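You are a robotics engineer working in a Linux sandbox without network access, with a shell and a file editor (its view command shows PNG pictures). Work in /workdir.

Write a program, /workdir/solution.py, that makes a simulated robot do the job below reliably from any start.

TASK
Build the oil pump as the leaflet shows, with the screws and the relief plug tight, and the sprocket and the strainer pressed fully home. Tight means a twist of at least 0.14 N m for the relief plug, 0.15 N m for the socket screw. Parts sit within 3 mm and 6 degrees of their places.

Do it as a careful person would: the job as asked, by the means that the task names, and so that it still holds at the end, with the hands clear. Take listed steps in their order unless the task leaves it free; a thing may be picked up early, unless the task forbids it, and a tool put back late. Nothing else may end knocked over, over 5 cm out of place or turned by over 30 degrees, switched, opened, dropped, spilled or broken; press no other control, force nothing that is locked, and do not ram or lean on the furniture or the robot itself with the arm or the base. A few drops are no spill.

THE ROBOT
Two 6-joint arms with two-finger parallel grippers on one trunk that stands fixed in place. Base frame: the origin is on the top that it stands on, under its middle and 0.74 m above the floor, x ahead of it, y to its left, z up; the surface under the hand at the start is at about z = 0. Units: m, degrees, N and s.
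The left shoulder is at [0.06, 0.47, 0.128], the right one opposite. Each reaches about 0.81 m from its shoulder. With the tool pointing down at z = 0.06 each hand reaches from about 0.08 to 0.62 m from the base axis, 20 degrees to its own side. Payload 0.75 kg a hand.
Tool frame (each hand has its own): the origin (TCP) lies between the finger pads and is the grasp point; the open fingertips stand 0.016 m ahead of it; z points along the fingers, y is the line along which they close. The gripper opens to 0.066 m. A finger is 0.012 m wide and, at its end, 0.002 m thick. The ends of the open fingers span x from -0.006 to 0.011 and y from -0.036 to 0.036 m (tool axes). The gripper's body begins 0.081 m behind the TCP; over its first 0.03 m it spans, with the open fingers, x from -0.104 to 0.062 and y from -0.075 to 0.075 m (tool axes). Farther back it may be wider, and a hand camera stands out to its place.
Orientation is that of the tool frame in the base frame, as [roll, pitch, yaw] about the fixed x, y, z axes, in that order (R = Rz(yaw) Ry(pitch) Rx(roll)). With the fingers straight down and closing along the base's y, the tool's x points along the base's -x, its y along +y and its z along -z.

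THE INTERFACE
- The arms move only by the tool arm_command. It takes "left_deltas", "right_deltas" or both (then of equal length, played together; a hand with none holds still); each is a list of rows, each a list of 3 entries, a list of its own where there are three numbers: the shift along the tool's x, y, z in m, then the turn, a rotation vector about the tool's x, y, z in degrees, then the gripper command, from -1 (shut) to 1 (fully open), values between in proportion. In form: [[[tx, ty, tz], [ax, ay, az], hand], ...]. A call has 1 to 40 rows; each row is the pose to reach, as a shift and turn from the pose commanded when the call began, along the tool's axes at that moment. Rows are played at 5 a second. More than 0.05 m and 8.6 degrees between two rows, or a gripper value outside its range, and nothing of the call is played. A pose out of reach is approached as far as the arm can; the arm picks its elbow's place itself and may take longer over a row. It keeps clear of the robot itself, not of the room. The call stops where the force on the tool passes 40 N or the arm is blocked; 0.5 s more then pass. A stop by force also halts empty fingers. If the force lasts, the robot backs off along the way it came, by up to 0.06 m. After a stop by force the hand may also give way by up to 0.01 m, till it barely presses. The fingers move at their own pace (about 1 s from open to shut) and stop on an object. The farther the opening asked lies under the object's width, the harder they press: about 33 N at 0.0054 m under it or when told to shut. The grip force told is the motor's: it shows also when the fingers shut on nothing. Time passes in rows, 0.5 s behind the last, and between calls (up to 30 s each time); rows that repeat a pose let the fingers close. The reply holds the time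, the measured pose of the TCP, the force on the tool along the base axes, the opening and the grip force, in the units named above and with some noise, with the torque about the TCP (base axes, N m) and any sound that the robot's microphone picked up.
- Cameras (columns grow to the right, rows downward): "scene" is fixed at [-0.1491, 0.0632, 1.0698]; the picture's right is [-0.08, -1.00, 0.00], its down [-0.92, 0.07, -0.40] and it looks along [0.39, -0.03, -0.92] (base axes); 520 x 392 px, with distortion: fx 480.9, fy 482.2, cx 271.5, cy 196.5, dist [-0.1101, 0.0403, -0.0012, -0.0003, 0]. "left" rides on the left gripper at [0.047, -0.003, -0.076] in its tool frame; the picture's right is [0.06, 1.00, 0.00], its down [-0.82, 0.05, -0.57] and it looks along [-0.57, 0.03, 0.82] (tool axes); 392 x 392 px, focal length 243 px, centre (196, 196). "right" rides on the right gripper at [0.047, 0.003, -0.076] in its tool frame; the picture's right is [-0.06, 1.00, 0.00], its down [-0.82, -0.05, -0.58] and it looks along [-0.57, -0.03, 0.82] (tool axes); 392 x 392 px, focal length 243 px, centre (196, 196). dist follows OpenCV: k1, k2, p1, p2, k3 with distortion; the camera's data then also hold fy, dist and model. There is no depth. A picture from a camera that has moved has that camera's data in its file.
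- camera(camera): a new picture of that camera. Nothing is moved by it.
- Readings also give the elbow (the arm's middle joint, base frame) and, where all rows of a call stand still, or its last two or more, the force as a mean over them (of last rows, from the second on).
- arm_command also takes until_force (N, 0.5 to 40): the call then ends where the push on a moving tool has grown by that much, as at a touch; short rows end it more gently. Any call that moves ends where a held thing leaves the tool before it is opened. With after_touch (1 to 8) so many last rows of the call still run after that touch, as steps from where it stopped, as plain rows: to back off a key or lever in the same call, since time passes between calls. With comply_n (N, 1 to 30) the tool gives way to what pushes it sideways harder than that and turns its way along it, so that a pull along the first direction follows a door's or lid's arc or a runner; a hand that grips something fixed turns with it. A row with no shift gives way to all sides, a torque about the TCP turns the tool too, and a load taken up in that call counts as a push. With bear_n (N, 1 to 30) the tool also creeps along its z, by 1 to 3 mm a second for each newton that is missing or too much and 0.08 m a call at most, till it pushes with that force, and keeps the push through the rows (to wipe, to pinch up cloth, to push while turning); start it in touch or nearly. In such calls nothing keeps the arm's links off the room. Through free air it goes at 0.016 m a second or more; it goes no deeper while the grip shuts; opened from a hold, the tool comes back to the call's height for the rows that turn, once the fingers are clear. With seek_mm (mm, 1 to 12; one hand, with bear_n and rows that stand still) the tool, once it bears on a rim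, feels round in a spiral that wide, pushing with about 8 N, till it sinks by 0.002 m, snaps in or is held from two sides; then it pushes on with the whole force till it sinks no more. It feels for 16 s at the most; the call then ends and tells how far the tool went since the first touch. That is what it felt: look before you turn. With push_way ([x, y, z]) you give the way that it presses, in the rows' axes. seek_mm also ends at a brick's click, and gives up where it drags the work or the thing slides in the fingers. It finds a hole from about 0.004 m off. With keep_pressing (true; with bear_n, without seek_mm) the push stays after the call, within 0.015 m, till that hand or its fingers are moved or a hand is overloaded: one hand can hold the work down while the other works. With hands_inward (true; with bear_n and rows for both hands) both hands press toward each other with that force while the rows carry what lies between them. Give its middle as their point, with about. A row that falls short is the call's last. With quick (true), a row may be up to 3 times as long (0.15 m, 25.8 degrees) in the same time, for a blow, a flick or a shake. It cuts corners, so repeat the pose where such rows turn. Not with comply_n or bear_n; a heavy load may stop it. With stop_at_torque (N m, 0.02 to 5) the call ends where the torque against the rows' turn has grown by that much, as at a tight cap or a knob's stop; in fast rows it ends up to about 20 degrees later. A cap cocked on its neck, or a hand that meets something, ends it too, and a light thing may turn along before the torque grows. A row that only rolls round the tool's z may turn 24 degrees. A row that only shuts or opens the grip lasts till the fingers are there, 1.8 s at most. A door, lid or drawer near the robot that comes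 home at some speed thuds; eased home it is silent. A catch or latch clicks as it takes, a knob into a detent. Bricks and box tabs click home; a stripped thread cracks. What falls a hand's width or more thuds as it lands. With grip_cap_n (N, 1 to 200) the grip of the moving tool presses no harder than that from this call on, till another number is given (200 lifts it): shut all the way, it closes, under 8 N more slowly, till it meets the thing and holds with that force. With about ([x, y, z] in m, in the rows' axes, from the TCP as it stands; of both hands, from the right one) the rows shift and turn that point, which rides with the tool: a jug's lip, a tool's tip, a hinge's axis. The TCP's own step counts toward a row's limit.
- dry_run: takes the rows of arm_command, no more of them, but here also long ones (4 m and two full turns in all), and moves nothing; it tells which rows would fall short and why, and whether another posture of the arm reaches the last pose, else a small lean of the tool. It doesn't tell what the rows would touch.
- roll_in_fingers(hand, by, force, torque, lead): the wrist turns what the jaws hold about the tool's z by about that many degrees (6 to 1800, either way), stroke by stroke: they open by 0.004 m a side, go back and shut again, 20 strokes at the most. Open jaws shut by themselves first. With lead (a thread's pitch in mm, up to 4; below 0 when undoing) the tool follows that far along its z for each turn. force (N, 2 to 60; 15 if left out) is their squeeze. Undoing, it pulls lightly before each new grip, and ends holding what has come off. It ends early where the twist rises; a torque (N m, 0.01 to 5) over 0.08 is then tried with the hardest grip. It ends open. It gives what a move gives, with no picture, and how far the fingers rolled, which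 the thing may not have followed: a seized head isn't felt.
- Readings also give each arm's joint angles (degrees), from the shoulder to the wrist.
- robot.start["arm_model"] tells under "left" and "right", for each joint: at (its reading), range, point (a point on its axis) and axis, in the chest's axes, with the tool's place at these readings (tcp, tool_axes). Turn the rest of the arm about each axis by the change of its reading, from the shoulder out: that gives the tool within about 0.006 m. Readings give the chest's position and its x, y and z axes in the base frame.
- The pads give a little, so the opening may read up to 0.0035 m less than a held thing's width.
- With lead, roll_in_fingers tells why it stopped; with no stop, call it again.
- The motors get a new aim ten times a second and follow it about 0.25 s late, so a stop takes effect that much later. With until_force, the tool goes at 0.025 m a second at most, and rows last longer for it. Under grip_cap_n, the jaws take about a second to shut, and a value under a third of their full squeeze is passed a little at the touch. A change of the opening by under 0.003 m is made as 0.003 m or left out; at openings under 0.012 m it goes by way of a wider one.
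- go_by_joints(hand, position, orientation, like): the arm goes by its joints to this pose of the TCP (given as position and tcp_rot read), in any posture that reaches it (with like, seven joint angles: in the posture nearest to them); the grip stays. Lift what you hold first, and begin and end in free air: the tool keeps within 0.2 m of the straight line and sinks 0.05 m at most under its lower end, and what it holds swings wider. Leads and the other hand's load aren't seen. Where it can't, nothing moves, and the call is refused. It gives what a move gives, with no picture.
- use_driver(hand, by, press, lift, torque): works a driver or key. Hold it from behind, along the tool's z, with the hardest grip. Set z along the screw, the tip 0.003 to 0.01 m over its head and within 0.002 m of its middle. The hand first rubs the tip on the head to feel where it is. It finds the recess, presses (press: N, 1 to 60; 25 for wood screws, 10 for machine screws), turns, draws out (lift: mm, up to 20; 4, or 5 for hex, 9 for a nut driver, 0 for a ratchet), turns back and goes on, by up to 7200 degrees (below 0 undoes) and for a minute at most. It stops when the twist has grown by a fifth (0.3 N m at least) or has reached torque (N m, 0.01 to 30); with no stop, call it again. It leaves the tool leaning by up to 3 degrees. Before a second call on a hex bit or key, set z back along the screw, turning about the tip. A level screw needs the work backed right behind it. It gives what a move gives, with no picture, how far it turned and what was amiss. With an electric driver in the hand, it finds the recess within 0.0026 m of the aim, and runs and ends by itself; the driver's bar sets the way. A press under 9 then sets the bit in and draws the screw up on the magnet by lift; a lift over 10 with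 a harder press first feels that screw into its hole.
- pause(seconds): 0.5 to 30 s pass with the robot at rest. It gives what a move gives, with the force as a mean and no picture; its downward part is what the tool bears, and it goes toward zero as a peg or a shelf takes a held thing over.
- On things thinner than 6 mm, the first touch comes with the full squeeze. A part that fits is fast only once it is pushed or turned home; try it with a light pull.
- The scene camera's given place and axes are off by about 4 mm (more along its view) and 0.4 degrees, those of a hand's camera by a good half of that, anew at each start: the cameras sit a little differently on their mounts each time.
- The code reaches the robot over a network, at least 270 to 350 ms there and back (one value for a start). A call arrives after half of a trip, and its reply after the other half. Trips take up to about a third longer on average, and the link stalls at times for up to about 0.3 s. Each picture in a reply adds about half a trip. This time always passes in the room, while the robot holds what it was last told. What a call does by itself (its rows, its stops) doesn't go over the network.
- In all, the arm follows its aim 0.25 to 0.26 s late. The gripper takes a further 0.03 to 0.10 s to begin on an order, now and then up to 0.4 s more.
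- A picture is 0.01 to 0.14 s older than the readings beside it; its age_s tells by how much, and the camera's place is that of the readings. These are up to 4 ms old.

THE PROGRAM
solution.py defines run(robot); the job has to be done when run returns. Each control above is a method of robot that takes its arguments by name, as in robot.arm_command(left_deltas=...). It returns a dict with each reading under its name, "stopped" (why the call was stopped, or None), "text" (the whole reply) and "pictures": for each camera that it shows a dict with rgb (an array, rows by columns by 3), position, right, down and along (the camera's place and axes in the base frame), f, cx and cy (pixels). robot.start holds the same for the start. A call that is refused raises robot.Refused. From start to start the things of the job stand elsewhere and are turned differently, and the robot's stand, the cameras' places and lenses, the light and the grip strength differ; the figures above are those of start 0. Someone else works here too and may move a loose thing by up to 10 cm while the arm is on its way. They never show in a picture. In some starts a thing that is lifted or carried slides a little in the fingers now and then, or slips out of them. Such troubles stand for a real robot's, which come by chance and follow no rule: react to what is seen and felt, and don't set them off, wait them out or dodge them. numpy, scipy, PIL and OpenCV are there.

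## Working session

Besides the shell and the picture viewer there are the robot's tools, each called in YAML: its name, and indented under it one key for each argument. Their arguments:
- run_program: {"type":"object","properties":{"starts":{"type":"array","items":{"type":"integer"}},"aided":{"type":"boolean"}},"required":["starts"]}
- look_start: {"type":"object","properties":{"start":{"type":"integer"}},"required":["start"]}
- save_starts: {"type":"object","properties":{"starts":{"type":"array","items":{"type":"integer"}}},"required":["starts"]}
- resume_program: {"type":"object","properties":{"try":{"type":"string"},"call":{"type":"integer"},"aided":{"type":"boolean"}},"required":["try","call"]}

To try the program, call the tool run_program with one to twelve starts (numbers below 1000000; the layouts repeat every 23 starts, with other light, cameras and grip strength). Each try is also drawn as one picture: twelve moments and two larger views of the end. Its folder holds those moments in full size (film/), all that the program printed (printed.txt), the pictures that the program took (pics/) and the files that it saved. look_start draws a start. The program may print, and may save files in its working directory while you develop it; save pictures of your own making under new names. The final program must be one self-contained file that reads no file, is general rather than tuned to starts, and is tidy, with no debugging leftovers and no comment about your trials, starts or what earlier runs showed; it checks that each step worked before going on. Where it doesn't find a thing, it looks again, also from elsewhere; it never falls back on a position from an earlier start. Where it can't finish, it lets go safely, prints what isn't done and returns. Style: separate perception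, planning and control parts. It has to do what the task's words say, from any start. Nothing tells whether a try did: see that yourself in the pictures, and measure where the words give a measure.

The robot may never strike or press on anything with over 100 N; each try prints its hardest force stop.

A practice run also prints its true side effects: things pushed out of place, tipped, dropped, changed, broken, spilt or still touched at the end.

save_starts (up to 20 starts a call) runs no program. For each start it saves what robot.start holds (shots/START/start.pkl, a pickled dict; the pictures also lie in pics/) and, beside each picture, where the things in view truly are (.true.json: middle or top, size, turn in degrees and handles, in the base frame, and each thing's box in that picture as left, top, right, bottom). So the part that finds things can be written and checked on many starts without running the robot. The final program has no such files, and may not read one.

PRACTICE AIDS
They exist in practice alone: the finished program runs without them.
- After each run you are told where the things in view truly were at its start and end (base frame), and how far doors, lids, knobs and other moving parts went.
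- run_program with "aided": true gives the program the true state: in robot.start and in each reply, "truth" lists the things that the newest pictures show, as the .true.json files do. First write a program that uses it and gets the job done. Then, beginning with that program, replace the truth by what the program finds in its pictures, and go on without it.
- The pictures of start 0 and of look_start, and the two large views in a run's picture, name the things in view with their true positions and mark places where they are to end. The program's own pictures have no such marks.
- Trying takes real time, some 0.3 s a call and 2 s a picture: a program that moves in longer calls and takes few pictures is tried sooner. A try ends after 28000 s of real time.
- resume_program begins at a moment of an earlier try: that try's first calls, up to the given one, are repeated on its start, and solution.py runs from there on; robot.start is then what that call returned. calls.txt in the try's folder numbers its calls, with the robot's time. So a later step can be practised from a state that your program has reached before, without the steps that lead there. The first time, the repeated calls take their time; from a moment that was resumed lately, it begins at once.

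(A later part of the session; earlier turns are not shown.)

run_program:
  starts: [133,134,135,136,137,138,139,140,141,142,143,144]

```text
start 133: the program ran to its end; ended at 1888 s after 910 calls; force stops 0; side effects: none; picture: runs/065_start133/film.png
truly, at the start (base frame, m): idler pin middle [0.3, 0.295, 0.023], turned -90.0 degrees; drive gear middle [0.3, 0.35, 0.05], turned -90.0 degrees; idler gear middle [0.224, 0.432, 0.012], turned -119.0 degrees; relief piston middle [0.275, -0.104, 0.015], turned -100.0 degrees; relief spring middle [0.275, -0.14, 0.015], turned -90.0 degrees; pump cover middle [0.39, 0.479, 0.014], turned -120.0 degrees; shaft seal middle [0.083, -0.229, 0.005], turned -69.0 degrees; relief plug middle [0.225, -0.178, 0.019], turned -90.0 degrees; chain sprocket middle [0.363, -0.302, 0.009], turned -70.0 degrees; oil strainer middle [0.21, 0.35, 0.044], turned -90.0 degrees; socket screw middle [0.207, -0.14, 0.018], turned -90.0 degrees; socket screw middle [0.207, -0.104, 0.018], turned -90.0 degrees; socket screw middle [0.241, -0.14, 0.018], turned -90.0 degrees; socket screw middle [0.241, -0.104, 0.018], turned -90.0 degrees; hex key middle [0.307, -0.178, 0.07], turned -90.0 degrees; leaflet middle [0.492, 0.127, 0.133], turned -104.0 degrees
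truly, at the end (base frame, m): drive gear middle [0.255, 0.111, 0.06], turned -118.0 degrees; pump cover middle [0.255, 0.095, 0.066], turned -90.0 degrees; relief plug middle [0.255, 0.017, 0.068], turned 107.0 degrees; chain sprocket middle [0.255, 0.111, 0.098], turned -165.0 degrees; oil strainer middle [0.255, 0.173, 0.078], turned -109.0 degrees; socket screw middle [0.226, 0.14, 0.056], turned -2.0 degrees; socket screw middle [0.284, 0.05, 0.056], turned -33.0 degrees; socket screw middle [0.226, 0.05, 0.056], turned -128.0 degrees; hex key middle [0.307, -0.178, 0.07], turned -90.0 degrees; leaflet middle [0.492, 0.127, 0.133], turned -104.0 degrees
The relief plug is tightened with 0.28 N m.
The screw 1 is tightened with 0.28 N m.
The screw 2 is tightened with 0.30 N m.
The screw 3 is tightened with 0.25 N m.
The screw 4 is tightened with 0.26 N m.
The oil pump is built.

start 134: the program ran to its end; ended at 2236 s after 1112 calls; force stops 0; side effects: none; picture: runs/065_start134/film.png
truly, at the start (base frame, m): idler pin middle [0.3, 0.295, 0.023], turned -90.0 degrees; drive gear middle [0.3, 0.349, 0.05], turned -90.0 degrees; idler gear middle [0.213, 0.431, 0.012], turned -76.0 degrees; relief piston middle [0.275, -0.104, 0.015], turned -90.0 degrees; relief spring middle [0.275, -0.14, 0.015], turned -90.0 degrees; pump cover middle [0.318, 0.508, 0.014], turned -69.0 degrees; shaft seal middle [0.112, -0.218, 0.005], turned -99.0 degrees; relief plug middle [0.225, -0.178, 0.019], turned -90.0 degrees; chain sprocket middle [0.303, -0.288, 0.009], turned -94.0 degrees; oil strainer middle [0.21, 0.35, 0.044], turned -90.0 degrees; socket screw middle [0.207, -0.14, 0.018], turned -90.0 degrees; socket screw middle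 [0.207, -0.104, 0.018], turned -90.0 degrees; socket screw middle [0.241, -0.14, 0.018], turned -90.0 degrees; socket screw middle [0.241, -0.104, 0.018], turned -90.0 degrees; hex key middle [0.307, -0.178, 0.07], turned -90.0 degrees; leaflet middle [0.512, 0.116, 0.133], turned -97.0 degrees
truly, at the end (base frame, m): drive gear middle [0.255, 0.11, 0.06], turned -118.0 degrees; pump cover middle [0.255, 0.095, 0.066], turned -90.0 degrees; relief plug middle [0.255, 0.017, 0.068], turned 77.0 degrees; chain sprocket middle [0.255, 0.111, 0.098], turned -143.0 degrees; oil strainer middle [0.255, 0.173, 0.078], turned -26.0 degrees; socket screw middle [0.226, 0.14, 0.056], turned 17.0 degrees; socket screw middle [0.284, 0.05, 0.056], turned 109.0 degrees; socket screw middle [0.226, 0.05, 0.056], turned -133.0 degrees; hex key middle [0.307, -0.178, 0.07], turned -90.0 degrees; leaflet middle [0.512, 0.116, 0.133], turned -97.0 degrees
The relief plug is tightened with 0.38 N m.
trouble: the fingers don't get hold of the screw 1
The screw 1 is tightened with 0.25 N m.
The screw 2 is tightened with 0.30 N m.
The screw 3 is tightened with 0.28 N m.
The screw 4 is tightened with 0.30 N m.
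trouble: the left arm was stopped: stopped in row 6 (left hand): the held thing left the tool; the commanded pose is now the measured one
The oil pump is built.

start 135: the program ran to its end; ended at 2080 s after 1007 calls; force stops 1, the hardest at 40 N; side effects: none; picture: runs/065_start135/film.png
truly, at the start (base frame, m): idler pin middle [0.3, 0.295, 0.023], turned -90.0 degrees; drive gear middle [0.3, 0.35, 0.05], turned -90.0 degrees; idler gear middle [0.277, 0.41, 0.012], turned -81.0 degrees; relief piston middle [0.275, -0.104, 0.015], turned -90.0 degrees; relief spring middle [0.275, -0.14, 0.015], turned -90.0 degrees; pump cover middle [0.402, 0.472, 0.014], turned -108.0 degrees; shaft seal middle [0.107, -0.279, 0.005], turned -90.0 degrees; relief plug middle [0.225, -0.178, 0.019], turned -90.0 degrees; chain sprocket middle [0.368, -0.286, 0.009], turned -59.0 degrees; oil strainer middle [0.21, 0.35, 0.044], turned -90.0 degrees; socket screw middle [0.207, -0.14, 0.018], turned -90.0 degrees; socket screw middle [0.207, -0.104, 0.018], turned -90.0 degrees; socket screw middle [0.241, -0.14, 0.018], turned -90.0 degrees; socket screw middle [0.241, -0.104, 0.018], turned -90.0 degrees; hex key middle [0.307, -0.178, 0.07], turned -90.0 degrees; leaflet middle [0.506, 0.15, 0.133], turned -95.0 degrees
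truly, at the end (base frame, m): pump cover middle [0.255, 0.095, 0.066], turned -90.0 degrees; dowel middle [0.224, 0.111, 0.053], turned -2.0 degrees; relief plug middle [0.255, 0.017, 0.068], turned 105.0 degrees; chain sprocket middle [0.255, 0.111, 0.098], turned -135.0 degrees; oil strainer middle [0.255, 0.173, 0.078], turned -105.0 degrees; socket screw middle [0.226, 0.14, 0.056], turned -34.0 degrees; socket screw middle [0.284, 0.05, 0.056], turned 63.0 degrees; socket screw middle [0.226, 0.05, 0.056], turned 161.0 degrees; hex key middle [0.307, -0.178, 0.07], turned -90.0 degrees; leaflet middle [0.506, 0.15, 0.133], turned -95.0 degrees
The relief plug is tightened with 0.28 N m.
The screw 1 is tightened with 0.27 N m.
The screw 2 is tightened with 0.25 N m.
The screw 3 is tightened with 0.25 N m.
The screw 4 is tightened with 0.25 N m.
trouble: the right arm was stopped: stopped in row 6 (right hand): the held thing left the tool; the commanded pose is now the measured one
The oil pump is built.

start 136: the program ran to its end; ended at 2010 s after 971 calls; force stops 0; side effects: none; picture: runs/065_start136/film.png
truly, at the start (base frame, m): idler pin middle [0.3, 0.295, 0.023], turned -90.0 degrees; drive gear middle [0.3, 0.349, 0.05], turned -90.0 degrees; idler gear middle [0.093, 0.348, 0.012], turned -93.0 degrees; relief piston middle [0.275, -0.104, 0.015], turned -90.0 degrees; relief spring middle [0.275, -0.14, 0.015], turned -90.0 degrees; pump cover middle [0.375, 0.487, 0.014], turned -65.0 degrees; shaft seal middle [0.135, -0.284, 0.005], turned -65.0 degrees; relief plug middle [0.225, -0.178, 0.019], turned -90.0 degrees; chain sprocket middle [0.26, -0.312, 0.009], turned -84.0 degrees; oil strainer middle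 [0.21, 0.35, 0.044], turned -90.0 degrees; socket screw middle [0.207, -0.14, 0.018], turned -90.0 degrees; socket screw middle [0.207, -0.104, 0.018], turned -90.0 degrees; socket screw middle [0.241, -0.14, 0.018], turned -90.0 degrees; socket screw middle [0.241, -0.104, 0.018], turned -90.0 degrees; hex key middle [0.307, -0.178, 0.07], turned -90.0 degrees; leaflet middle [0.492, 0.181, 0.133], turned -94.0 degrees
truly, at the end (base frame, m): drive gear middle [0.255, 0.111, 0.06], turned -119.0 degrees; pump cover middle [0.255, 0.095, 0.066], turned -90.0 degrees; relief plug middle [0.255, 0.017, 0.068], turned -149.0 degrees; chain sprocket middle [0.255, 0.111, 0.098], turned 159.0 degrees; oil strainer middle [0.255, 0.173, 0.078], turned -105.0 degrees; socket screw middle [0.226, 0.14, 0.056], turned -4.0 degrees; socket screw middle [0.284, 0.05, 0.056], turned 66.0 degrees; socket screw middle [0.226, 0.05, 0.056], turned -63.0 degrees; hex key middle [0.307, -0.178, 0.07], turned -90.0 degrees; leaflet middle [0.492, 0.181, 0.133], turned -94.0 degrees
The relief plug is tightened with 0.38 N m.
The screw 1 is tightened with 0.28 N m.
The screw 2 is tightened with 0.24 N m.
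The screw 3 is tightened with 0.28 N m.
The screw 4 is tightened with 0.29 N m.
The oil pump is built.

start 137: the program ran to its end; ended at 1960 s after 948 calls; force stops 0; side effects: none; picture: runs/065_start137/film.png
truly, at the start (base frame, m): idler pin middle [0.3, 0.295, 0.023], turned -90.0 degrees; idler gear middle [0.282, 0.481, 0.012], turned -112.0 degrees; relief piston middle [0.275, -0.104, 0.015], turned -90.0 degrees; relief spring middle [0.275, -0.14, 0.015], turned -90.0 degrees; pump cover middle [0.407, 0.446, 0.014], turned -112.0 degrees; shaft seal middle [0.141, -0.193, 0.005], turned -57.0 degrees; dowel middle [0.207, 0.29, 0.016], turned -90.0 degrees; relief plug middle [0.225, -0.178, 0.019], turned -90.0 degrees; chain sprocket middle [0.316, -0.288, 0.009], turned -73.0 degrees; oil strainer middle [0.21, 0.35, 0.044], turned -90.0 degrees; socket screw middle [0.207, -0.14, 0.018], turned -90.0 degrees; socket screw middle [0.207, -0.104, 0.018], turned -90.0 degrees; socket screw middle [0.241, -0.14, 0.018], turned -90.0 degrees; socket screw middle [0.241, -0.104, 0.018], turned -90.0 degrees; hex key middle [0.307, -0.178, 0.07], turned -90.0 degrees; leaflet middle [0.511, 0.006, 0.133], turned -82.0 degrees
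truly, at the end (base frame, m): drive gear middle [0.255, 0.111, 0.06], turned -117.0 degrees; pump cover middle [0.255, 0.095, 0.066], turned -90.0 degrees; relief plug middle [0.255, 0.017, 0.068], turned 89.0 degrees; chain sprocket middle [0.255, 0.111, 0.098], turned 180.0 degrees; oil strainer middle [0.255, 0.173, 0.078], turned -105.0 degrees; socket screw middle [0.226, 0.14, 0.056], turned -65.0 degrees; socket screw middle [0.284, 0.05, 0.056], turned 79.0 degrees; socket screw middle [0.226, 0.05, 0.056], turned 68.0 degrees; hex key middle [0.307, -0.178, 0.07], turned -90.0 degrees
The relief plug is tightened with 0.42 N m.
The screw 1 is tightened with 0.25 N m.
The screw 2 is tightened with 0.24 N m.
The screw 3 is tightened with 0.27 N m.
The screw 4 is tightened with 0.28 N m.
The oil pump is built.

start 138: the program ran to its end; ended at 1907 s after 933 calls; force stops 0; side effects: none; picture: runs/065_start138/film.png
truly, at the start (base frame, m): idler pin middle [0.3, 0.295, 0.023], turned -90.0 degrees; drive gear middle [0.3, 0.349, 0.05], turned -90.0 degrees; idler gear middle [0.292, 0.488, 0.012], turned -108.0 degrees; relief piston middle [0.275, -0.104, 0.015], turned -90.0 degrees; relief spring middle [0.275, -0.14, 0.015], turned -90.0 degrees; pump cover middle [0.413, 0.411, 0.014], turned -54.0 degrees; shaft seal middle [0.222, -0.25, 0.005], turned -102.0 degrees; relief plug middle [0.225, -0.178, 0.019], turned -90.0 degrees; chain sprocket middle [0.246, -0.318, 0.009], turned -109.0 degrees; oil strainer middle [0.21, 0.35, 0.044], turned -90.0 degrees; socket screw middle [0.207, -0.14, 0.018], turned -90.0 degrees; socket screw middle [0.207, -0.104, 0.018], turned -90.0 degrees; socket screw middle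 [0.241, -0.14, 0.018], turned -90.0 degrees; socket screw middle [0.241, -0.104, 0.018], turned -90.0 degrees; hex key middle [0.307, -0.178, 0.07], turned -90.0 degrees; leaflet middle [0.507, -0.025, 0.133], turned -71.0 degrees
truly, at the end (base frame, m): drive gear middle [0.255, 0.111, 0.06], turned -119.0 degrees; pump cover middle [0.255, 0.094, 0.066], turned -90.0 degrees; relief plug middle [0.255, 0.017, 0.068], turned -163.0 degrees; chain sprocket middle [0.255, 0.111, 0.098], turned 110.0 degrees; oil strainer middle [0.255, 0.173, 0.078], turned -105.0 degrees; socket screw middle [0.226, 0.14, 0.056], turned -37.0 degrees; socket screw middle [0.284, 0.05, 0.056], turned 38.0 degrees; socket screw middle [0.226, 0.05, 0.056], turned -134.0 degrees; hex key middle [0.307, -0.178, 0.07], turned -90.0 degrees
The relief plug is tightened with 0.27 N m.
The screw 1 is tightened with 0.32 N m.
The screw 2 is tightened with 0.25 N m.
The screw 3 is tightened with 0.31 N m.
The screw 4 is tightened with 0.29 N m.
The oil pump is built.

start 139: the program ran to its end; ended at 2295 s after 1107 calls; force stops 0; side effects: none; picture: runs/065_start139/film.png
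truly, at the start (base frame, m): idler pin middle [0.3, 0.295, 0.023], turned -90.0 degrees; drive gear middle [0.3, 0.349, 0.05], turned -90.0 degrees; relief piston middle [0.275, -0.104, 0.015], turned -90.0 degrees; relief spring middle [0.275, -0.14, 0.015], turned -90.0 degrees; pump cover middle [0.349, 0.493, 0.014], turned -82.0 degrees; shaft seal middle [0.087, -0.115, 0.005], turned -97.0 degrees; relief plug middle [0.225, -0.178, 0.019], turned -90.0 degrees; chain sprocket middle [0.249, -0.295, 0.009], turned -56.0 degrees; oil strainer middle [0.21, 0.35, 0.044], turned -90.0 degrees; socket screw middle [0.207, -0.14, 0.018], turned -90.0 degrees; socket screw middle [0.207, -0.104, 0.018], turned -90.0 degrees; socket screw middle [0.241, -0.14, 0.018], turned -90.0 degrees; socket screw middle [0.241, -0.104, 0.018], turned -90.0 degrees; hex key middle [0.307, -0.178, 0.07], turned -90.0 degrees; leaflet middle [0.491, 0.159, 0.133], turned -75.0 degrees
truly, at the end (base frame, m): drive gear middle [0.255, 0.11, 0.06], turned -122.0 degrees; pump cover middle [0.255, 0.095, 0.066], turned -90.0 degrees; relief plug middle [0.255, 0.017, 0.068], turned 119.0 degrees; chain sprocket middle [0.255, 0.111, 0.098], turned -89.0 degrees; oil strainer middle [0.255, 0.173, 0.078], turned -105.0 degrees; socket screw middle [0.226, 0.14, 0.056], turned -8.0 degrees; socket screw middle [0.284, 0.05, 0.056], turned -52.0 degrees; socket screw middle [0.226, 0.05, 0.056], turned -131.0 degrees; hex key middle [0.307, -0.178, 0.07], turned -90.0 degrees; leaflet middle [0.491, 0.159, 0.133], turned -75.0 degrees
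The relief plug is tightened with 0.32 N m.
The screw 1 is tightened with 0.27 N m.
The screw 2 is tightened with 0.29 N m.
The screw 3 is tightened with 0.27 N m.
The screw 4 is tightened with 0.28 N m.
trouble: the shaft seal doesn't go in
trouble: the shaft seal doesn't go in
The oil pump is built.

start 140: the program ran to its end; ended at 1957 s after 966 calls; force stops 0; side effects: none; picture: runs/065_start140/film.png
truly, at the start (base frame, m): idler pin middle [0.3, 0.295, 0.023], turned -90.0 degrees; drive gear middle [0.3, 0.349, 0.05], turned -90.0 degrees; idler gear middle [0.097, 0.317, 0.012], turned -60.0 degrees; relief piston middle [0.275, -0.104, 0.015], turned -90.0 degrees; relief spring middle [0.275, -0.14, 0.015], turned -90.0 degrees; pump cover middle [0.366, 0.489, 0.014], turned -73.0 degrees; dowel middle [0.247, 0.29, 0.016], turned -90.0 degrees; dowel middle [0.207, 0.29, 0.016], turned -90.0 degrees; relief plug middle [0.225, -0.178, 0.019], turned -90.0 degrees; chain sprocket middle [0.252, -0.278, 0.009], turned -72.0 degrees; oil strainer middle [0.21, 0.35, 0.044], turned -90.0 degrees; socket screw middle [0.207, -0.14, 0.018], turned -90.0 degrees; socket screw middle [0.207, -0.104, 0.018], turned -90.0 degrees; socket screw middle [0.241, -0.14, 0.018], turned -90.0 degrees; socket screw middle [0.241, -0.104, 0.018], turned -90.0 degrees; hex key middle [0.307, -0.178, 0.07], turned -90.0 degrees
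truly, at the end (base frame, m): drive gear middle [0.255, 0.111, 0.06], turned -120.0 degrees; pump cover middle [0.255, 0.095, 0.066], turned -90.0 degrees; relief plug middle [0.255, 0.017, 0.068], turned 68.0 degrees; chain sprocket middle [0.255, 0.111, 0.098], turned -95.0 degrees; oil strainer middle [0.255, 0.173, 0.078], turned -105.0 degrees; socket screw middle [0.226, 0.14, 0.056], turned -39.0 degrees; socket screw middle [0.284, 0.14, 0.056], turned 56.0 degrees; socket screw middle [0.284, 0.05, 0.056], turned 86.0 degrees; socket screw middle [0.226, 0.05, 0.056], turned 171.0 degrees; hex key middle [0.307, -0.178, 0.07], turned -90.0 degrees; leaflet middle [0.499, 0.108, 0.133], turned -83.0 degrees
The relief plug is tightened with 0.26 N m.
The screw 1 is tightened with 0.27 N m.
The screw 2 is tightened with 0.30 N m.
The screw 3 is tightened with 0.25 N m.
The screw 4 is tightened with 0.32 N m.
The oil pump is built.

start 141: the program ran to its end; ended at 1991 s after 1009 calls; force stops 0; side effects: none; picture: runs/065_start141/film.png
truly, at the start (base frame, m): idler pin middle [0.25, 0.295, 0.023], turned -90.0 degrees; drive gear middle [0.25, 0.349, 0.05], turned -90.0 degrees; idler gear middle [0.219, 0.475, 0.012], turned -54.0 degrees; relief piston middle [0.225, -0.104, 0.015], turned -90.0 degrees; relief spring middle [0.225, -0.14, 0.015], turned -90.0 degrees; shaft seal middle [0.082, -0.259, 0.005], turned -81.0 degrees; relief plug middle [0.175, -0.178, 0.019], turned -90.0 degrees; chain sprocket middle [0.243, -0.317, 0.009], turned -93.0 degrees; oil strainer middle [0.16, 0.35, 0.044], turned -90.0 degrees; socket screw middle [0.157, -0.14, 0.018], turned -90.0 degrees; socket screw middle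 [0.157, -0.104, 0.018], turned -90.0 degrees; socket screw middle [0.191, -0.14, 0.018], turned -90.0 degrees; socket screw middle [0.191, -0.104, 0.018], turned -90.0 degrees; leaflet middle [0.405, 0.022, 0.133], turned -88.0 degrees; hex key middle [0.257, -0.178, 0.07], turned -90.0 degrees
truly, at the end (base frame, m): drive gear middle [0.205, 0.111, 0.06], turned -135.0 degrees; pump cover middle [0.205, 0.095, 0.066], turned -90.0 degrees; dowel middle [0.236, 0.079, 0.053], turned -90.0 degrees; relief plug middle [0.205, 0.017, 0.068], turned -132.0 degrees; chain sprocket middle [0.205, 0.111, 0.098], turned -145.0 degrees; oil strainer middle [0.205, 0.173, 0.078], turned -105.0 degrees; socket screw middle [0.176, 0.14, 0.056], turned 19.0 degrees; socket screw middle [0.234, 0.14, 0.056], turned 134.0 degrees; socket screw middle [0.234, 0.05, 0.056], turned -83.0 degrees; socket screw middle [0.176, 0.05, 0.056], turned -138.0 degrees; hex key middle [0.257, -0.178, 0.07], turned -90.0 degrees; leaflet middle [0.405, 0.022, 0.133], turned -88.0 degrees
The relief plug is tightened with 0.28 N m.
The screw 1 is tightened with 0.30 N m.
The screw 2 is tightened with 0.26 N m.
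The screw 3 is tightened with 0.27 N m.
The screw 4 is tightened with 0.30 N m.
The oil pump is built.

start 142: the program ran to its end; ended at 4766 s after 1528 calls; force stops 0; side effects: none; picture: runs/065_start142/film.png
truly, at the start (base frame, m): idler pin middle [0.3, 0.295, 0.023], turned -90.0 degrees; idler gear middle [0.304, 0.412, 0.012], turned -89.0 degrees; relief piston middle [0.275, -0.104, 0.015], turned -90.0 degrees; relief spring middle [0.275, -0.14, 0.015], turned -90.0 degrees; pump cover middle [0.417, 0.444, 0.014], turned -73.0 degrees; relief plug middle [0.225, -0.178, 0.019], turned -90.0 degrees; chain sprocket middle [0.297, -0.305, 0.009], turned -80.0 degrees; oil strainer middle [0.21, 0.35, 0.044], turned -90.0 degrees; socket screw middle [0.207, -0.14, 0.018], turned -90.0 degrees; socket screw middle [0.207, -0.104, 0.018], turned -90.0 degrees; socket screw middle [0.241, -0.14, 0.018], turned -90.0 degrees; socket screw middle [0.241, -0.104, 0.018], turned -90.0 degrees; hex key middle [0.307, -0.178, 0.07], turned -90.0 degrees; leaflet middle [0.472, 0.058, 0.133], turned -80.0 degrees
truly, at the end (base frame, m): idler pin middle [0.255, 0.079, 0.033], turned -90.0 degrees; drive gear middle [0.255, 0.111, 0.06], turned -91.0 degrees; relief piston middle [0.275, -0.104, 0.015], turned -90.0 degrees; relief spring middle [0.275, -0.14, 0.015], turned -90.0 degrees; pump cover middle [0.417, 0.444, 0.014], turned -73.0 degrees; relief plug middle [0.225, -0.178, 0.019], turned -90.0 degrees; chain sprocket middle [0.297, -0.305, 0.009], turned -80.0 degrees; oil strainer middle [0.21, 0.35, 0.044], turned -90.0 degrees; socket screw middle [0.207, -0.14, 0.018], turned -90.0 degrees; socket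 screw middle [0.207, -0.104, 0.018], turned -90.0 degrees; socket screw middle [0.241, -0.14, 0.018], turned -90.0 degrees; socket screw middle [0.241, -0.104, 0.018], turned -90.0 degrees; hex key middle [0.307, -0.178, 0.07], turned -90.0 degrees; leaflet middle [0.472, 0.058, 0.133], turned -80.0 degrees
ed in row 22 (right hand): the arm was blocked; the commanded pose is now the measured one
trouble: the idler gear is nowhere to be seen
trouble: the right arm was stopped: a pose is out of its reach
trouble: the left arm was stopped: a pose is out of its reach
trouble: the right arm was stopped: a pose is out of its reach
trouble: the left arm was stopped: a pose is out of its reach
trouble: the left arm was stopped: a pose is out of its reach
trouble: the idler gear is nowhere to be seen
trouble: the left arm was stopped: a pose is out of its reach
trouble: the right arm was stopped: a pose is out of its reach
trouble: the left arm was stopped: a pose is out of its reach
trouble: the left arm was stopped: a pose is out of its reach
trouble: the left arm was stopped: a pose is out of its reach
trouble: the idler gear is nowhere to be seen
trouble: the left arm was stopped: a pose is out of its reach
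trouble: the left arm was stopped: a pose is out of its reach
trouble: the left arm was stopped: a pose is out of its reach
trouble: the left arm was stopped: a pose is out of its reach
trouble: the left arm finds no free way
trouble: the left arm finds no free way
trouble: the left arm finds no free way
trouble: the left arm was stopped: a pose is out of its reach
trouble: the right arm was stopped: a pose is out of its reach
trouble: the left arm was stopped: a pose is out of its reach
trouble: the left arm was stopped: a pose is out of its reach
trouble: the left arm was stopped: a pose is out of its reach
trouble: the idler gear is nowhere to be seen
trouble: the left arm was stopped: a pose is out of its reach
trouble: the right arm was stopped: a pose is out of its reach
trouble: the right arm was stopped: a pose is out of its reach
trouble: the left arm was stopped: a pose is out of its reach
trouble: the right arm was stopped: a pose is out of its reach
trouble: the left arm was stopped: a pose is out of its reach
trouble: the left arm was stopped: a pose is out of its reach
trouble: the left arm was stopped: a pose is out of its reach
trouble: the idler gear is nowhere to be seen
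Not done: fit the idler gear; fit the dowel 1; fit the dowel 2; fit the relief piston; fit the relief spring; fit the relief plug; tighten the relief plug; fit the cover; fit the screw 1; fit the screw 2; fit the screw 3; fit the screw 4; tighten the screw 1; tighten the screw 2; tighten the screw 3; tighten the screw 4; fit the shaft seal; fit the sprocket; fit the strainer

start 143: the program ran to its end; ended at 1659 s after 836 calls; force stops 0; side effects: op seal is still touched; picture: runs/065_start143/film.png
truly, at the start (base frame, m): idler pin middle [0.25, 0.245, 0.023], turned -90.0 degrees; drive gear middle [0.25, 0.299, 0.05], turned -90.0 degrees; idler gear middle [0.06, 0.337, 0.012], turned -66.0 degrees; relief piston middle [0.225, -0.154, 0.015], turned -90.0 degrees; relief spring middle [0.225, -0.19, 0.015], turned -90.0 degrees; pump cover middle [0.333, 0.437, 0.014], turned -97.0 degrees; shaft seal middle [0.008, -0.17, 0.005], turned -128.0 degrees; relief plug middle [0.175, -0.228, 0.019], turned -90.0 degrees; chain sprocket middle [0.251, -0.352, 0.009], turned -124.0 degrees; oil strainer middle [0.16, 0.3, 0.044], turned -90.0 degrees; socket screw middle [0.157, -0.19, 0.018], turned -90.0 degrees; socket screw middle [0.157, -0.154, 0.018], turned -90.0 degrees; socket screw middle [0.191, -0.19, 0.018], turned -90.0 degrees; socket screw middle [0.191, -0.154, 0.018], turned -90.0 degrees; hex key middle [0.257, -0.228, 0.07], turned -90.0 degrees; leaflet middle [0.437, 0.118, 0.133], turned -82.0 degrees
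truly, at the end (base frame, m): drive gear middle [0.205, 0.06, 0.06], turned -124.0 degrees; pump cover middle [0.205, 0.045, 0.066], turned -90.0 degrees; shaft seal middle [0.003, -0.172, 0.186], turned -128.0 degrees; dowel middle [0.236, 0.029, 0.053], turned -105.0 degrees; relief plug middle [0.205, -0.033, 0.068], turned 137.0 degrees; chain sprocket middle [0.251, -0.352, 0.009], turned -124.0 degrees; oil strainer middle [0.16, 0.3, 0.044], turned -90.0 degrees; socket screw middle [0.234, 0.09, 0.056], turned 6.0 degrees; socket screw middle [0.234, 0.0, 0.056], turned -38.0 degrees; socket screw middle [0.176, 0.0, 0.056], turned -137.0 degrees; hex key middle [0.257, -0.228, 0.07], turned -90.0 degrees; leaflet middle [0.437, 0.118, 0.133], turned -82.0 degrees
trouble: the idler gear stays 1.9 mm over its place
The relief plug is tightened with 0.41 N m.
The screw 1 is tightened with 0.28 N m.
The screw 2 is tightened with 0.29 N m.
The screw 3 is tightened with 0.26 N m.
The screw 4 is tightened with 0.31 N m.
trouble: the right arm finds no free way
trouble: the right arm finds no free way
trouble: the right arm finds no free way
trouble: the right arm finds no free way
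trouble: the right arm finds no free way
trouble: the right arm finds no free way
trouble: the right arm finds no free way
trouble: the right arm finds no free way
trouble: the right arm finds no free way
trouble: the right arm finds no free way
trouble: the right arm finds no free way
trouble: the right arm finds no free way
trouble: the right arm finds no free way
trouble: the right arm finds no free way
trouble: the right arm finds no free way
trouble: the right arm finds no free way
Not done: fit the shaft seal; fit the sprocket; fit the strainer

start 144: the program ran to its end; ended at 2029 s after 989 calls; force stops 0; side effects: none; picture: runs/065_start144/film.png
truly, at the start (base frame, m): idler pin middle [0.3, 0.295, 0.023], turned -90.0 degrees; drive gear middle [0.3, 0.349, 0.05], turned -90.0 degrees; idler gear middle [0.189, 0.471, 0.012], turned -116.0 degrees; relief piston middle [0.275, -0.104, 0.015], turned -90.0 degrees; relief spring middle [0.275, -0.14, 0.015], turned -90.0 degrees; pump cover middle [0.294, 0.493, 0.014], turned -105.0 degrees; shaft seal middle [0.076, -0.243, 0.005], turned -107.0 degrees; relief plug middle [0.225, -0.178, 0.019], turned -90.0 degrees; chain sprocket middle [0.304, -0.313, 0.009], turned -113.0 degrees; oil strainer middle [0.21, 0.35, 0.044], turned -90.0 degrees; socket screw middle [0.207, -0.14, 0.018], turned -90.0 degrees; socket screw middle [0.207, -0.104, 0.018], turned -90.0 degrees; socket screw middle [0.241, -0.14, 0.018], turned -90.0 degrees; socket screw middle [0.241, -0.104, 0.018], turned -90.0 degrees; hex key middle [0.307, -0.178, 0.07], turned -90.0 degrees; leaflet middle [0.504, 0.2, 0.133], turned -78.0 degrees
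truly, at the end (base frame, m): drive gear middle [0.255, 0.11, 0.06], turned -118.0 degrees; pump cover middle [0.255, 0.095, 0.066], turned -90.0 degrees; relief plug middle [0.255, 0.017, 0.068], turned -106.0 degrees; chain sprocket middle [0.255, 0.111, 0.098], turned 180.0 degrees; oil strainer middle [0.255, 0.173, 0.078], turned -105.0 degrees; socket screw middle [0.226, 0.14, 0.056], turned -54.0 degrees; socket screw middle [0.284, 0.05, 0.056], turned -68.0 degrees; socket screw middle [0.226, 0.05, 0.056], turned -137.0 degrees; hex key middle [0.307, -0.178, 0.07], turned -90.0 degrees; leaflet middle [0.504, 0.2, 0.133], turned -78.0 degrees
The relief plug is tightened with 0.33 N m.
The screw 1 is tightened with 0.25 N m.
The screw 2 is tightened with 0.27 N m.
The screw 3 is tightened with 0.25 N m.
The screw 4 is tightened with 0.28 N m.
The oil pump is built.
```

View /workdir/runs/065_start142/film.png

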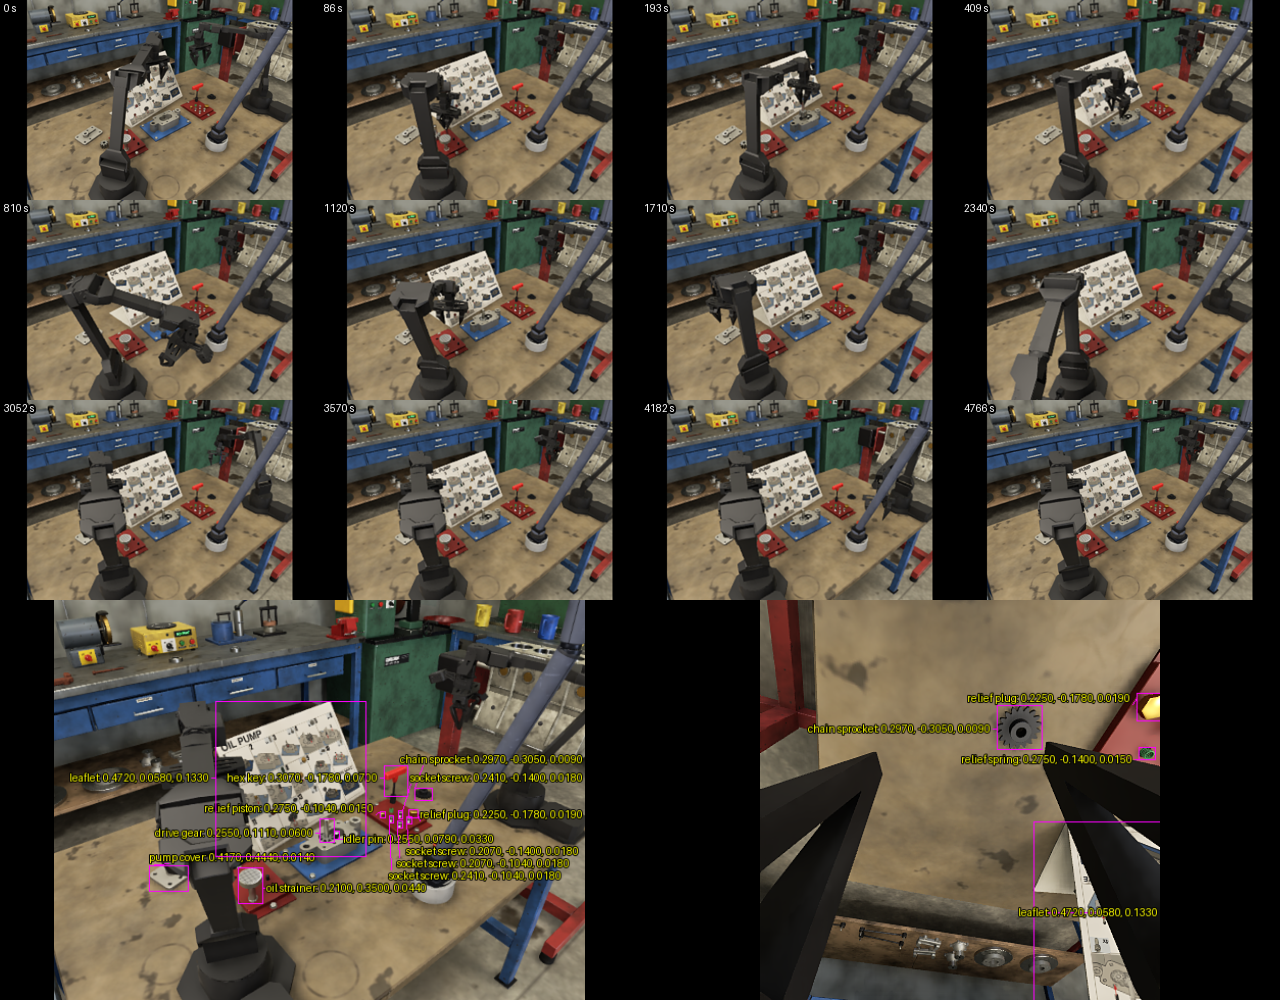

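```bash
cd /workdir; head -20 runs/065_start142/printed.txt; ls runs/065_start142; sed -n 100,190p runs/065_start142/calls.txt | cut -c1-200
```

```text
trouble: the left arm was stopped: stopped in row 6 (left hand): the held thing left the tool; the commanded pose is now the measured one
trouble: the left arm was stopped: stopped in row 7 (left hand): the held thing left the tool; the commanded pose is now the measured one
trouble: the left arm was stopped: a pose is out of its reach
trouble: the left arm was stopped: a pose is out of its reach
trouble: the left arm was stopped: a pose is out of its reach
trouble: the left arm was stopped: a pose is out of its reach
trouble: the left arm was stopped: a pose is out of its reach
trouble: the left arm was stopped: a pose is out of its reach
trouble: the left arm was stopped: a pose is out of its reach
trouble: the idler gear is nowhere to be seen
trouble: the left arm was stopped: a pose is out of its reach
trouble: the left arm was stopped: a pose is out of its reach
trouble: the left arm was stopped: a pose is out of its reach
trouble: the right arm was stopped: a pose is out of its reach
trouble: the right arm was stopped: stopped in row 22 (right hand): the arm was blocked; the commanded pose is now the measured one
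trouble: the idler gear is nowhere to be seen
trouble: the right arm was stopped: a pose is out of its reach
trouble: the left arm was stopped: a pose is out of its reach
trouble: the right arm was stopped: a pose is out of its reach
trouble: the left arm was stopped: a pose is out of its reach
calls.txt
film
film.png
pics
printed.txt
solution.py
100 210.8 s arm_command
101 212.6 s arm_command
102 214.2 s arm_command
103 215.8 s arm_command
104 218.1 s arm_command
105 220.1 s arm_command
106 221.2 s arm_command
107 222.7 s arm_command
108 225.9 s arm_command
109 226.2 s camera
110 231.0 s arm_command
111 231.3 s camera
112 234.7 s arm_command
113 235.0 s camera
114 237.2 s arm_command
115 238.7 s arm_command
116 239.7 s go_by_joints
117 242.2 s arm_command
118 244.6 s arm_command
119 247.2 s arm_command
120 248.2 s go_by_joints
121 249.2 s go_by_joints
122 250.7 s arm_command
123 253.5 s arm_command
124 256.1 s arm_command
125 256.5 s camera
126 263.2 s arm_command
127 264.3 s go_by_joints
128 265.4 s go_by_joints
129 269.5 s arm_command
130 276.1 s arm_command
131 276.4 s camera
132 285.2 s arm_command
133 286.2 s go_by_joints
134 287.3 s go_by_joints
135 291.4 s arm_command
136 294.8 s arm_command
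137 295.1 s camera
138 301.3 s arm_command
139 301.7 s camera
140 311.0 s arm_command
141 312.0 s go_by_joints
142 313.0 s go_by_joints
143 317.1 s arm_command
144 323.2 s arm_command
145 323.5 s camera
146 332.7 s arm_command
147 333.8 s go_by_joints
148 334.8 s go_by_joints
149 338.9 s arm_command
150 345.6 s arm_command
151 345.9 s camera
152 352.6 s arm_command
153 352.9 s camera
154 360.4 s arm_command
155 361.5 s go_by_joints
156 362.5 s go_by_joints
157 366.6 s arm_command
158 371.1 s arm_command
159 371.4 s camera
160 378.8 s arm_command
161 379.1 s camera
162 384.1 s arm_command
163 384.4 s camera
164 388.6 s arm_command
165 389.0 s camera
166 395.9 s arm_command
167 396.2 s camera
168 402.8 s arm_command
169 403.1 s camera
170 409.1 s arm_command
171 409.4 s camera
172 413.3 s arm_command
173 413.6 s camera
174 416.7 s arm_command
175 417.0 s camera
176 427.5 s arm_command
177 427.8 s camera
178 434.8 s arm_command
179 437.6 s arm_command
180 437.9 s camera
181 440.6 s arm_command
182 440.9 s camera
183 448.8 s arm_command
184 453.6 s arm_command
185 453.9 s camera
186 461.3 s arm_command
187 461.6 s camera
188 466.7 s arm_command
189 467.0 s camera
190 470.8 s arm_command
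```

```bash
cd /workdir; ls runs/065_start142/pics | grep png | sed -n 1,100p | tr '\n' ' '; cat src/55_bench.py src/56_search.py src/57_overview.py
```

```text
000_left.png 000_right.png 000_scene.png 006_scene.png 010_left.png 012_left.png 015_left.png 017_left.png 020_left.png 022_left.png 027_right.png 030_right.png 032_right.png 035_right.png 037_right.png 040_right.png 044_left.png 047_left.png 056_left.png 058_left.png 071_left.png 073_left.png 076_left.png 089_left.png 092_left.png 094_left.png 097_left.png 1001_left.png 1004_right.png 1006_right.png 1008_right.png 100_left.png 1010_right.png 1012_right.png 1014_right.png 1016_right.png 1019_right.png 1022_left.png 1024_left.png 1026_left.png 1028_left.png 102_left.png 1030_left.png 1032_left.png 1035_left.png 1038_left.png 1041_left.png 1044_right.png 1047_left.png 1054_right.png 1056_right.png 1058_right.png 1060_right.png 1062_right.png 1065_right.png 1067_right.png 1069_right.png 1072_left.png 1075_right.png 1077_right.png 1079_right.png 1081_right.png 1083_right.png 1085_right.png 1087_right.png 1092_left.png 1099_right.png 1101_right.png 1103_right.png 1105_right.png 1109_left.png 1116_left.png 1124_right.png 1126_right.png 1128_right.png 112_left.png 1130_right.png 1132_right.png 1134_right.png 1136_right.png 1139_left.png 1142_right.png 1144_right.png 1146_right.png 1148_right.png 114_left.png 1151_left.png 1153_left.png 1155_left.png 1157_left.png 1159_left.png 1161_left.png 1168_right.png 1170_right.png 1173_right.png 1175_right.png 1177_right.png 1180_left.png 1183_left.png 1186_left.png WORKSPACE = np.array([(-100, -550), (600, 680)])


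class Bench:
    """What is believed about the things on the bench."""

    def __init__(self):
        self.body = Thing("body", body_shape())
        self.trays = {"left": Thing("left tray", tray_shape(55)), "right": Thing("right tray", tray_shape(56))}
        self.key, self.leaflet = Thing("hex key", key_shape()), Thing("leaflet", leaflet_shape())
        self.parts, self.trunk = list_parts(), None

    def part(self, name):
        return next(p for p in self.parts if p.name == name)

    def seat_parts(self):
        """Puts the parts that come in the trays into their seats."""
        self.key.pose = self.trays["right"].pose @ flat_pose(52, -38)
        for part in self.parts:
            if part.where == SEATED:
                part.pose = self.seat_of(part)

    def seat_of(self, part):
        return self.trays[part.seat[0]].pose @ flat_pose(*part.seat[1:])

    def standing(self):
        return [p for p in self.parts if p.pose is not None and p.where != HELD]

    def landmarks(self):
        """The things whose places are known well."""
        sides = [side for side, tray in self.trays.items() if tray.information is None]
        parts = [p for p in self.parts if p.where == PLACED or (p.where == SEATED and p.seat[0] in sides)]
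        return [self.body] + [self.trays[side] for side in sides] + parts

    def loose(self):
        return [p for p in self.parts if p.where == LOOSE]

    def supports(self):
        """What a part may fall on, besides the bench."""
        return [self.body, *self.trays.values()] + [p for p in self.parts if p.where == PLACED]

    def fixtures(self):
        return [self.body, *self.trays.values(), self.key, self.leaflet, self.trunk]

    def obstacles(self):
        return self.fixtures() + self.standing()

    def place_of(self, part, height, turn=0.0):
        return self.body.pose @ flat_pose(*part.place, height, turn)

    def turn_of(self, T):
        return yaw_of(inverse(self.body.pose) @ T)

    def fitting_turn(self, part):
        """A turn against the body in which the part fits: the idler gear has to mesh with the drive gear."""
        if part.name == "idler gear":
            return 20 - self.turn_of(self.part("drive gear").pose)
        return 0.0


def strangeness(view, camera, things):
    """A view that is bright where the colour is not that of the bench, the plate or the tray that should show there."""
    known, grounds = view.free == 0, []
    for thing in things:
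        in_camera, plain = inverse(camera) @ thing.pose, thing.shape.plain
        known |= view.silhouette(thing.shape, in_camera, 1, slice(plain, None)) > 0
        grounds.append(view.silhouette(thing.shape, in_camera, 0, slice(plain)) > 0)
    red, green, blue = np.moveaxis(np.log(view.smooth + 12), 2, 0)
    colour, least = np.dstack([red - green, blue - green, green]), np.full(known.shape, 9.0)
    for ground in grounds + [~np.any(grounds, axis=0)]:
        if (ground & ~known).sum() > 50:
            usual = np.median(colour[ground & ~known], axis=0)
            like = np.float32(ground & ~known & (np.linalg.norm((colour - usual) * (1, 1, 0.25), axis=2) < 0.2))
            sums = cv2.GaussianBlur(np.dstack([colour * like[..., None], like]), (0, 0), 20) + 0.02 * np.r_[usual, 1]
            off = colour - sums[..., :3] / sums[..., 3:]
            strange = np.linalg.norm(off[..., :2], axis=2) / (0.1 + 0.35 * np.linalg.norm(usual[:2]))
            strange += np.maximum(off[..., 2] - 0.1, 0) / 0.4 + np.maximum(-off[..., 2] - 0.6, 0) / 0.6
            least = np.where(cv2.dilate(np.uint8(ground), np.ones((7, 7))), np.minimum(least, strange), least)
    grain = cv2.erode(cv2.GaussianBlur(np.abs(green - cv2.GaussianBlur(green, (0, 0), 1.5)), (0, 0), 1.5), np.ones((7, 7)))
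    on_bench = cv2.erode(np.uint8(~np.any(grounds, axis=0) & ~known), np.ones((7, 7)))
    least += on_bench * np.maximum(grain / np.median(grain) - 3, 0) / 3
    patches = cv2.morphologyEx(np.float32(np.clip((least - 0.35) / 0.8, 0, 1) * ~known), cv2.MORPH_OPEN, np.ones((3, 3)))
    result = copy.copy(view)
    result.rgb, result.free = np.dstack([100 * patches] * 3), np.uint8(~known)
    result.smooth = cv2.GaussianBlur(result.rgb, (0, 0), 0.8)
    return result


class Search:
    """Finds a part that may lie any way, in one view or several: by its patch of strange colour and by its marks."""

    LEVEL, LEANING = (1.5, 1.5, 0.1, 0.05, 0.05, 3.0), (2.0, 2.0, 1.5, 4.0, 4.0, 4.0)

    def __init__(self, bench, part):
        self.part, self.patch, self.outline = part, Outline(part.shape, BRIGHT, 1), Outline(part.shape, ANY, 0)
        self.things = [t for t in bench.obstacles() if t is not part]
        self.ground, self.others = Room(bench.supports()), Room([p for p in bench.standing() if p is not part])
        self.seat = bench.seat_of(part) if part.seat else None
        self.plain_views, self.strange_views = [], []

    def add(self, view, camera):
        self.plain_views.append((view, camera))
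        self.strange_views.append((strangeness(view, camera, self.things), camera))

    def rests(self, tilts, grain):
        shape, rests = self.part.shape, []
        for tilt in tilts:
            span = 360 if tilt % 180 else self.part.symmetry
            radius = np.linalg.norm(apply(resting(shape, tilt, 0), shape.corners())[:, :2], axis=1).max()
            turns = np.linspace(0, span, int(np.radians(span) * radius / (2 * grain)) + 1, endpoint=False)
            rests += [resting(shape, tilt, turn) for turn in turns]
        return rests

    def filled(self, shape, T):
        """How much stranger the part's patch is than what lies round it."""
        scores = []
        for view, camera in self.strange_views:
            inner, border, outer = (view.silhouette(shape, inverse(camera) @ T, margin) for margin in (0, 1, 4))
            inside, around = (view.rgb[mask * view.free > 0, 0] / 100 for mask in (inner, outer - border))
            scores.append(inside.sum() / max(len(inside), 0.6 * inner.sum(), 1) - (around.mean() if len(around) else 1))
        return np.mean(scores)

    def shown(self, shape, T, least):
        """Which share of a shape's edges shows, counted against at least so many."""
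        fits = [Fit(view, camera, [Thing("sought", shape, T)], blockers=self.things).run((2,))
                for view, camera in self.plain_views]
        return np.mean([fit.count() / max(fit.expected["sought"], least) for fit in fits])

    def score(self, T, shows=None):
        """How well the part shows at this pose, or as much of it as is given."""
        marked = self.shown(self.part.shape, T, 130)
        return max(self.filled(shows or self.patch, T), marked) + 0.4 * marked + 0.2 * self.shown(self.outline, T, 30)

    def afloat(self, T):
        """How far the part is from resting on something at this pose."""
        corners = apply(T, self.part.shape.corners())
        return max(10 * abs(self.ground.gaps(corners, np.full(len(corners), 10.0)).min()) - 1, 0)

    def fit(self, views, shape, start, spread):
        thing, to_middle = Thing("sought", shape, start), lever(start[:3, :3] @ self.part.middle)
        for reach in (6, 4, 3, 2):
            thing.information = to_middle.T @ information_of(spread) @ to_middle
            for view, camera in views:
                fit = Fit(view, camera, [thing], None, [thing], self.things).run((reach,))
                thing.pose, thing.information = fit.pose_of(thing), np.linalg.inv(fit.covariance_of(thing))
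        return thing.pose

    def poses_near(self, point, reach, grain, leaning=False):
        """Where the part may be: (score, pose), best first. Leaning poses are tried if asked, and count for less.

        What shows in the place of another part is taken to be that one.
        """
        places = self.ground.onto_tops(grid_over(point[:2] + np.outer((-1, 1), (reach, reach)), grain))
        places, found = places[in_sight(*self.plain_views[0], places, ())], []
        ways = [(self.strange_views, self.patch, self.part.rests), (self.plain_views, self.part.shape, (0,))]
        for (views, shape, tilts), lift in itertools.product(ways, (0, 7) if leaning else (0,)):
            rests = self.rests(tilts, grain)
            for start in likely_poses(views, shape, places + UP * lift, rests, grain, 5) if len(places) else []:
                for spread in [self.LEVEL] * (lift == 0) + [self.LEANING] * leaning:
                    T = self.fit(views, shape, start, spread)
                    found.append((self.score(T) - 0.05 * self.afloat(T) - 0.07 * (spread is self.LEANING), T))
        if self.seat is not None and np.abs(self.seat[:2, 3] - point[:2]).max() < reach:
            found += self.poses_in_seat(leaning)
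        found = [(score, T) for score, T in found if self.others.is_open(apply(T, [self.part.middle]))[0]]
        return sorted(found, key=lambda item: -item[0])

    def poses_in_seat(self, leaning):
        """Scored poses of a part that has fallen back into its hole in the tray, where it has some play."""
        depth = TRAY_TOP - self.seat[2, 3]
        shows, pivot = self.patch.above(depth), pose(UP * depth / 2)
        found = [(self.score(self.seat @ rest, shows), self.seat @ rest) for rest in self.rests((0,), 0.6)]
        upright = max(found, key=lambda item: item[0])[1]
        for lean, way in itertools.product((7, 13) if leaning else (), range(0, 360, 30)):
            T = upright @ pivot @ pose(R=rotation(lean * heading(way))) @ inverse(pivot)
            found.append((self.score(T, shows) - 0.1, T))
        return found

    def groove_contrast(self, T):
        """How much the groove stands out from the wall: it is bright on a part that stands, else bright or dark."""
        contrast = 0.0
        for view, camera in self.plain_views:
            eye = apply(inverse(T), camera[:3, 3])
            bearings = np.degrees(np.arctan2(eye[1], eye[0])) + np.arange(-45, 46, 9)
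            wall = np.array([self.part.width / 2 * heading(bearing) + UP * self.part.groove for bearing in bearings])
            bands = (view.project(apply(inverse(camera) @ T, wall + UP * z)) for z in (-4, 0, 4))
            under, on, over = (view.colours(band).mean() for band in bands)
            contrast += on - (under + over) / 2
        return contrast if abs(T[2, 2]) > 0.7 else abs(contrast)

    def right_way_round(self, T):
        """This pose, or the one with the ends swapped if the part's groove shows better in that."""
        swapped = T @ pose(2 * self.part.middle, rotation((180, 0, 0)))
        return max((T, swapped), key=self.groove_contrast) if self.part.groove else T


class Sweep:
    """Where a missing part may still be: each point of the bench has a chance, which falls when a picture shows it."""

    REACH = 150
    ROUND_A_PART = list(itertools.product((-14, 14), (-14, 14), (12,)))

    def __init__(self, bench, part):
        self.blockers = [t for t in bench.obstacles() if t not in (part, bench.trunk)]
        self.points = Room(bench.supports() if part.where == LOST else []).onto_tops(grid_over(WORKSPACE, 20))
        room = Room(self.blockers + [bench.trunk])
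        for offset in self.ROUND_A_PART:
            self.points = self.points[room.is_open(self.points + offset)]
        self.chances = self.nearness(bench.body.pose[:3, 3], (200, 450))
        if part.pose is not None:
            self.chances += 50 * self.nearness(part.pose[:3, 3], 80)
        self.turns, self.dead_ends = itertools.cycle((0, 45, -45)), []

    def nearness(self, point, spread):
        return np.exp(-0.5 * (((self.points - point)[:, :2] / spread) ** 2).sum(1))

    def note_seen(self, view, camera, around=0, reach=np.inf):
        """Takes in a picture that is searched for the part, all over or within reach of a place."""
        seen = np.abs(self.points - around)[:, :2].max(1) < reach
        for offset in self.ROUND_A_PART:
            near = self.points[seen] + offset
            free = view.is_free(view.project(apply(inverse(camera), near)))
            seen[seen] = free & in_sight(view, camera, near, self.blockers)
        self.chances[seen] *= 0.15

    def next_place(self):
        """The middle of the likeliest neighbourhood; it loses some chance even if it can't be seen."""
        place = max(self.points, key=lambda point: self.chances @ self.nearness(point, 45))
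        self.chances *= 1 - 0.6 * self.nearness(place, 45)
        return place

    def failures_at(self, point):
        """How often what shows here has led to nothing."""
        return sum(np.linalg.norm(point - end) < 20 for end in self.dead_ends)


class Overview:
    """The fixed camera. Its pictures are laid over each other, so that the dark arms drop out as they move."""

    def __init__(self, robot, bench):
        self.robot, self.bench = robot, bench
        self.picture = robot.start["pictures"]["scene"]

    def shoot(self, afresh=False):
        picture = self.robot.camera(camera="scene")["pictures"]["scene"]
        old, new = (np.asarray(p["rgb"], np.float32) for p in (self.picture, picture))
        hidden = (old.max(axis=2) > new.max(axis=2) + 12) & (not afresh)
        self.picture = {**picture, "rgb": np.where(hidden[..., None], old, new)}

    def find_fixtures(self):
        """Places the body, the trays and the leaflet; gives the share of the edges found of the one that shows worst."""
        view, bench, found, shares = View(self.picture), self.bench, [], []

        def find(thing, area):
            share, thing.pose = (spot(view, view.told_pose, thing.shape, area, 90, found) or [(0.0, thing.pose)])[0]
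            found.append(thing)
            shares.append(share)

        find(bench.body, ((50, -250), (480, 350)))
        middle = bench.body.pose[:2, 3]
        for side, area in (("left", ((-200, 120), (200, 400))), ("right", ((-200, -400), (200, -120)))):
            find(bench.trays[side], middle + area)
            bench.trays[side].information = information_of([2.5, 2.5, 0.05, 0.02, 0.02, 0.8])
        find(bench.leaflet, middle + ((50, -350), (350, 350)))
        log("fixtures", np.array(shares))  #DEV
        bench.seat_parts()
        return min(shares)

    def places_of(self, part):
        """Where a part may be lying: (share of its edges found, pose), best first."""
        view, bench = View(self.picture), self.bench
        blockers = [bench.body, *bench.trays.values(), bench.leaflet]
        return spot(view, view.told_pose, part.shape, WORKSPACE, part.symmetry, blockers)

    def unhidden(self):
        """The view without the dark patches where the robot hides the bench, and the camera's pose."""
        view = View(self.picture)
        view.free = view.free * (view.smooth.max(2) > 0.6 * np.median(view.rgb))
        return view, view.told_pose
```

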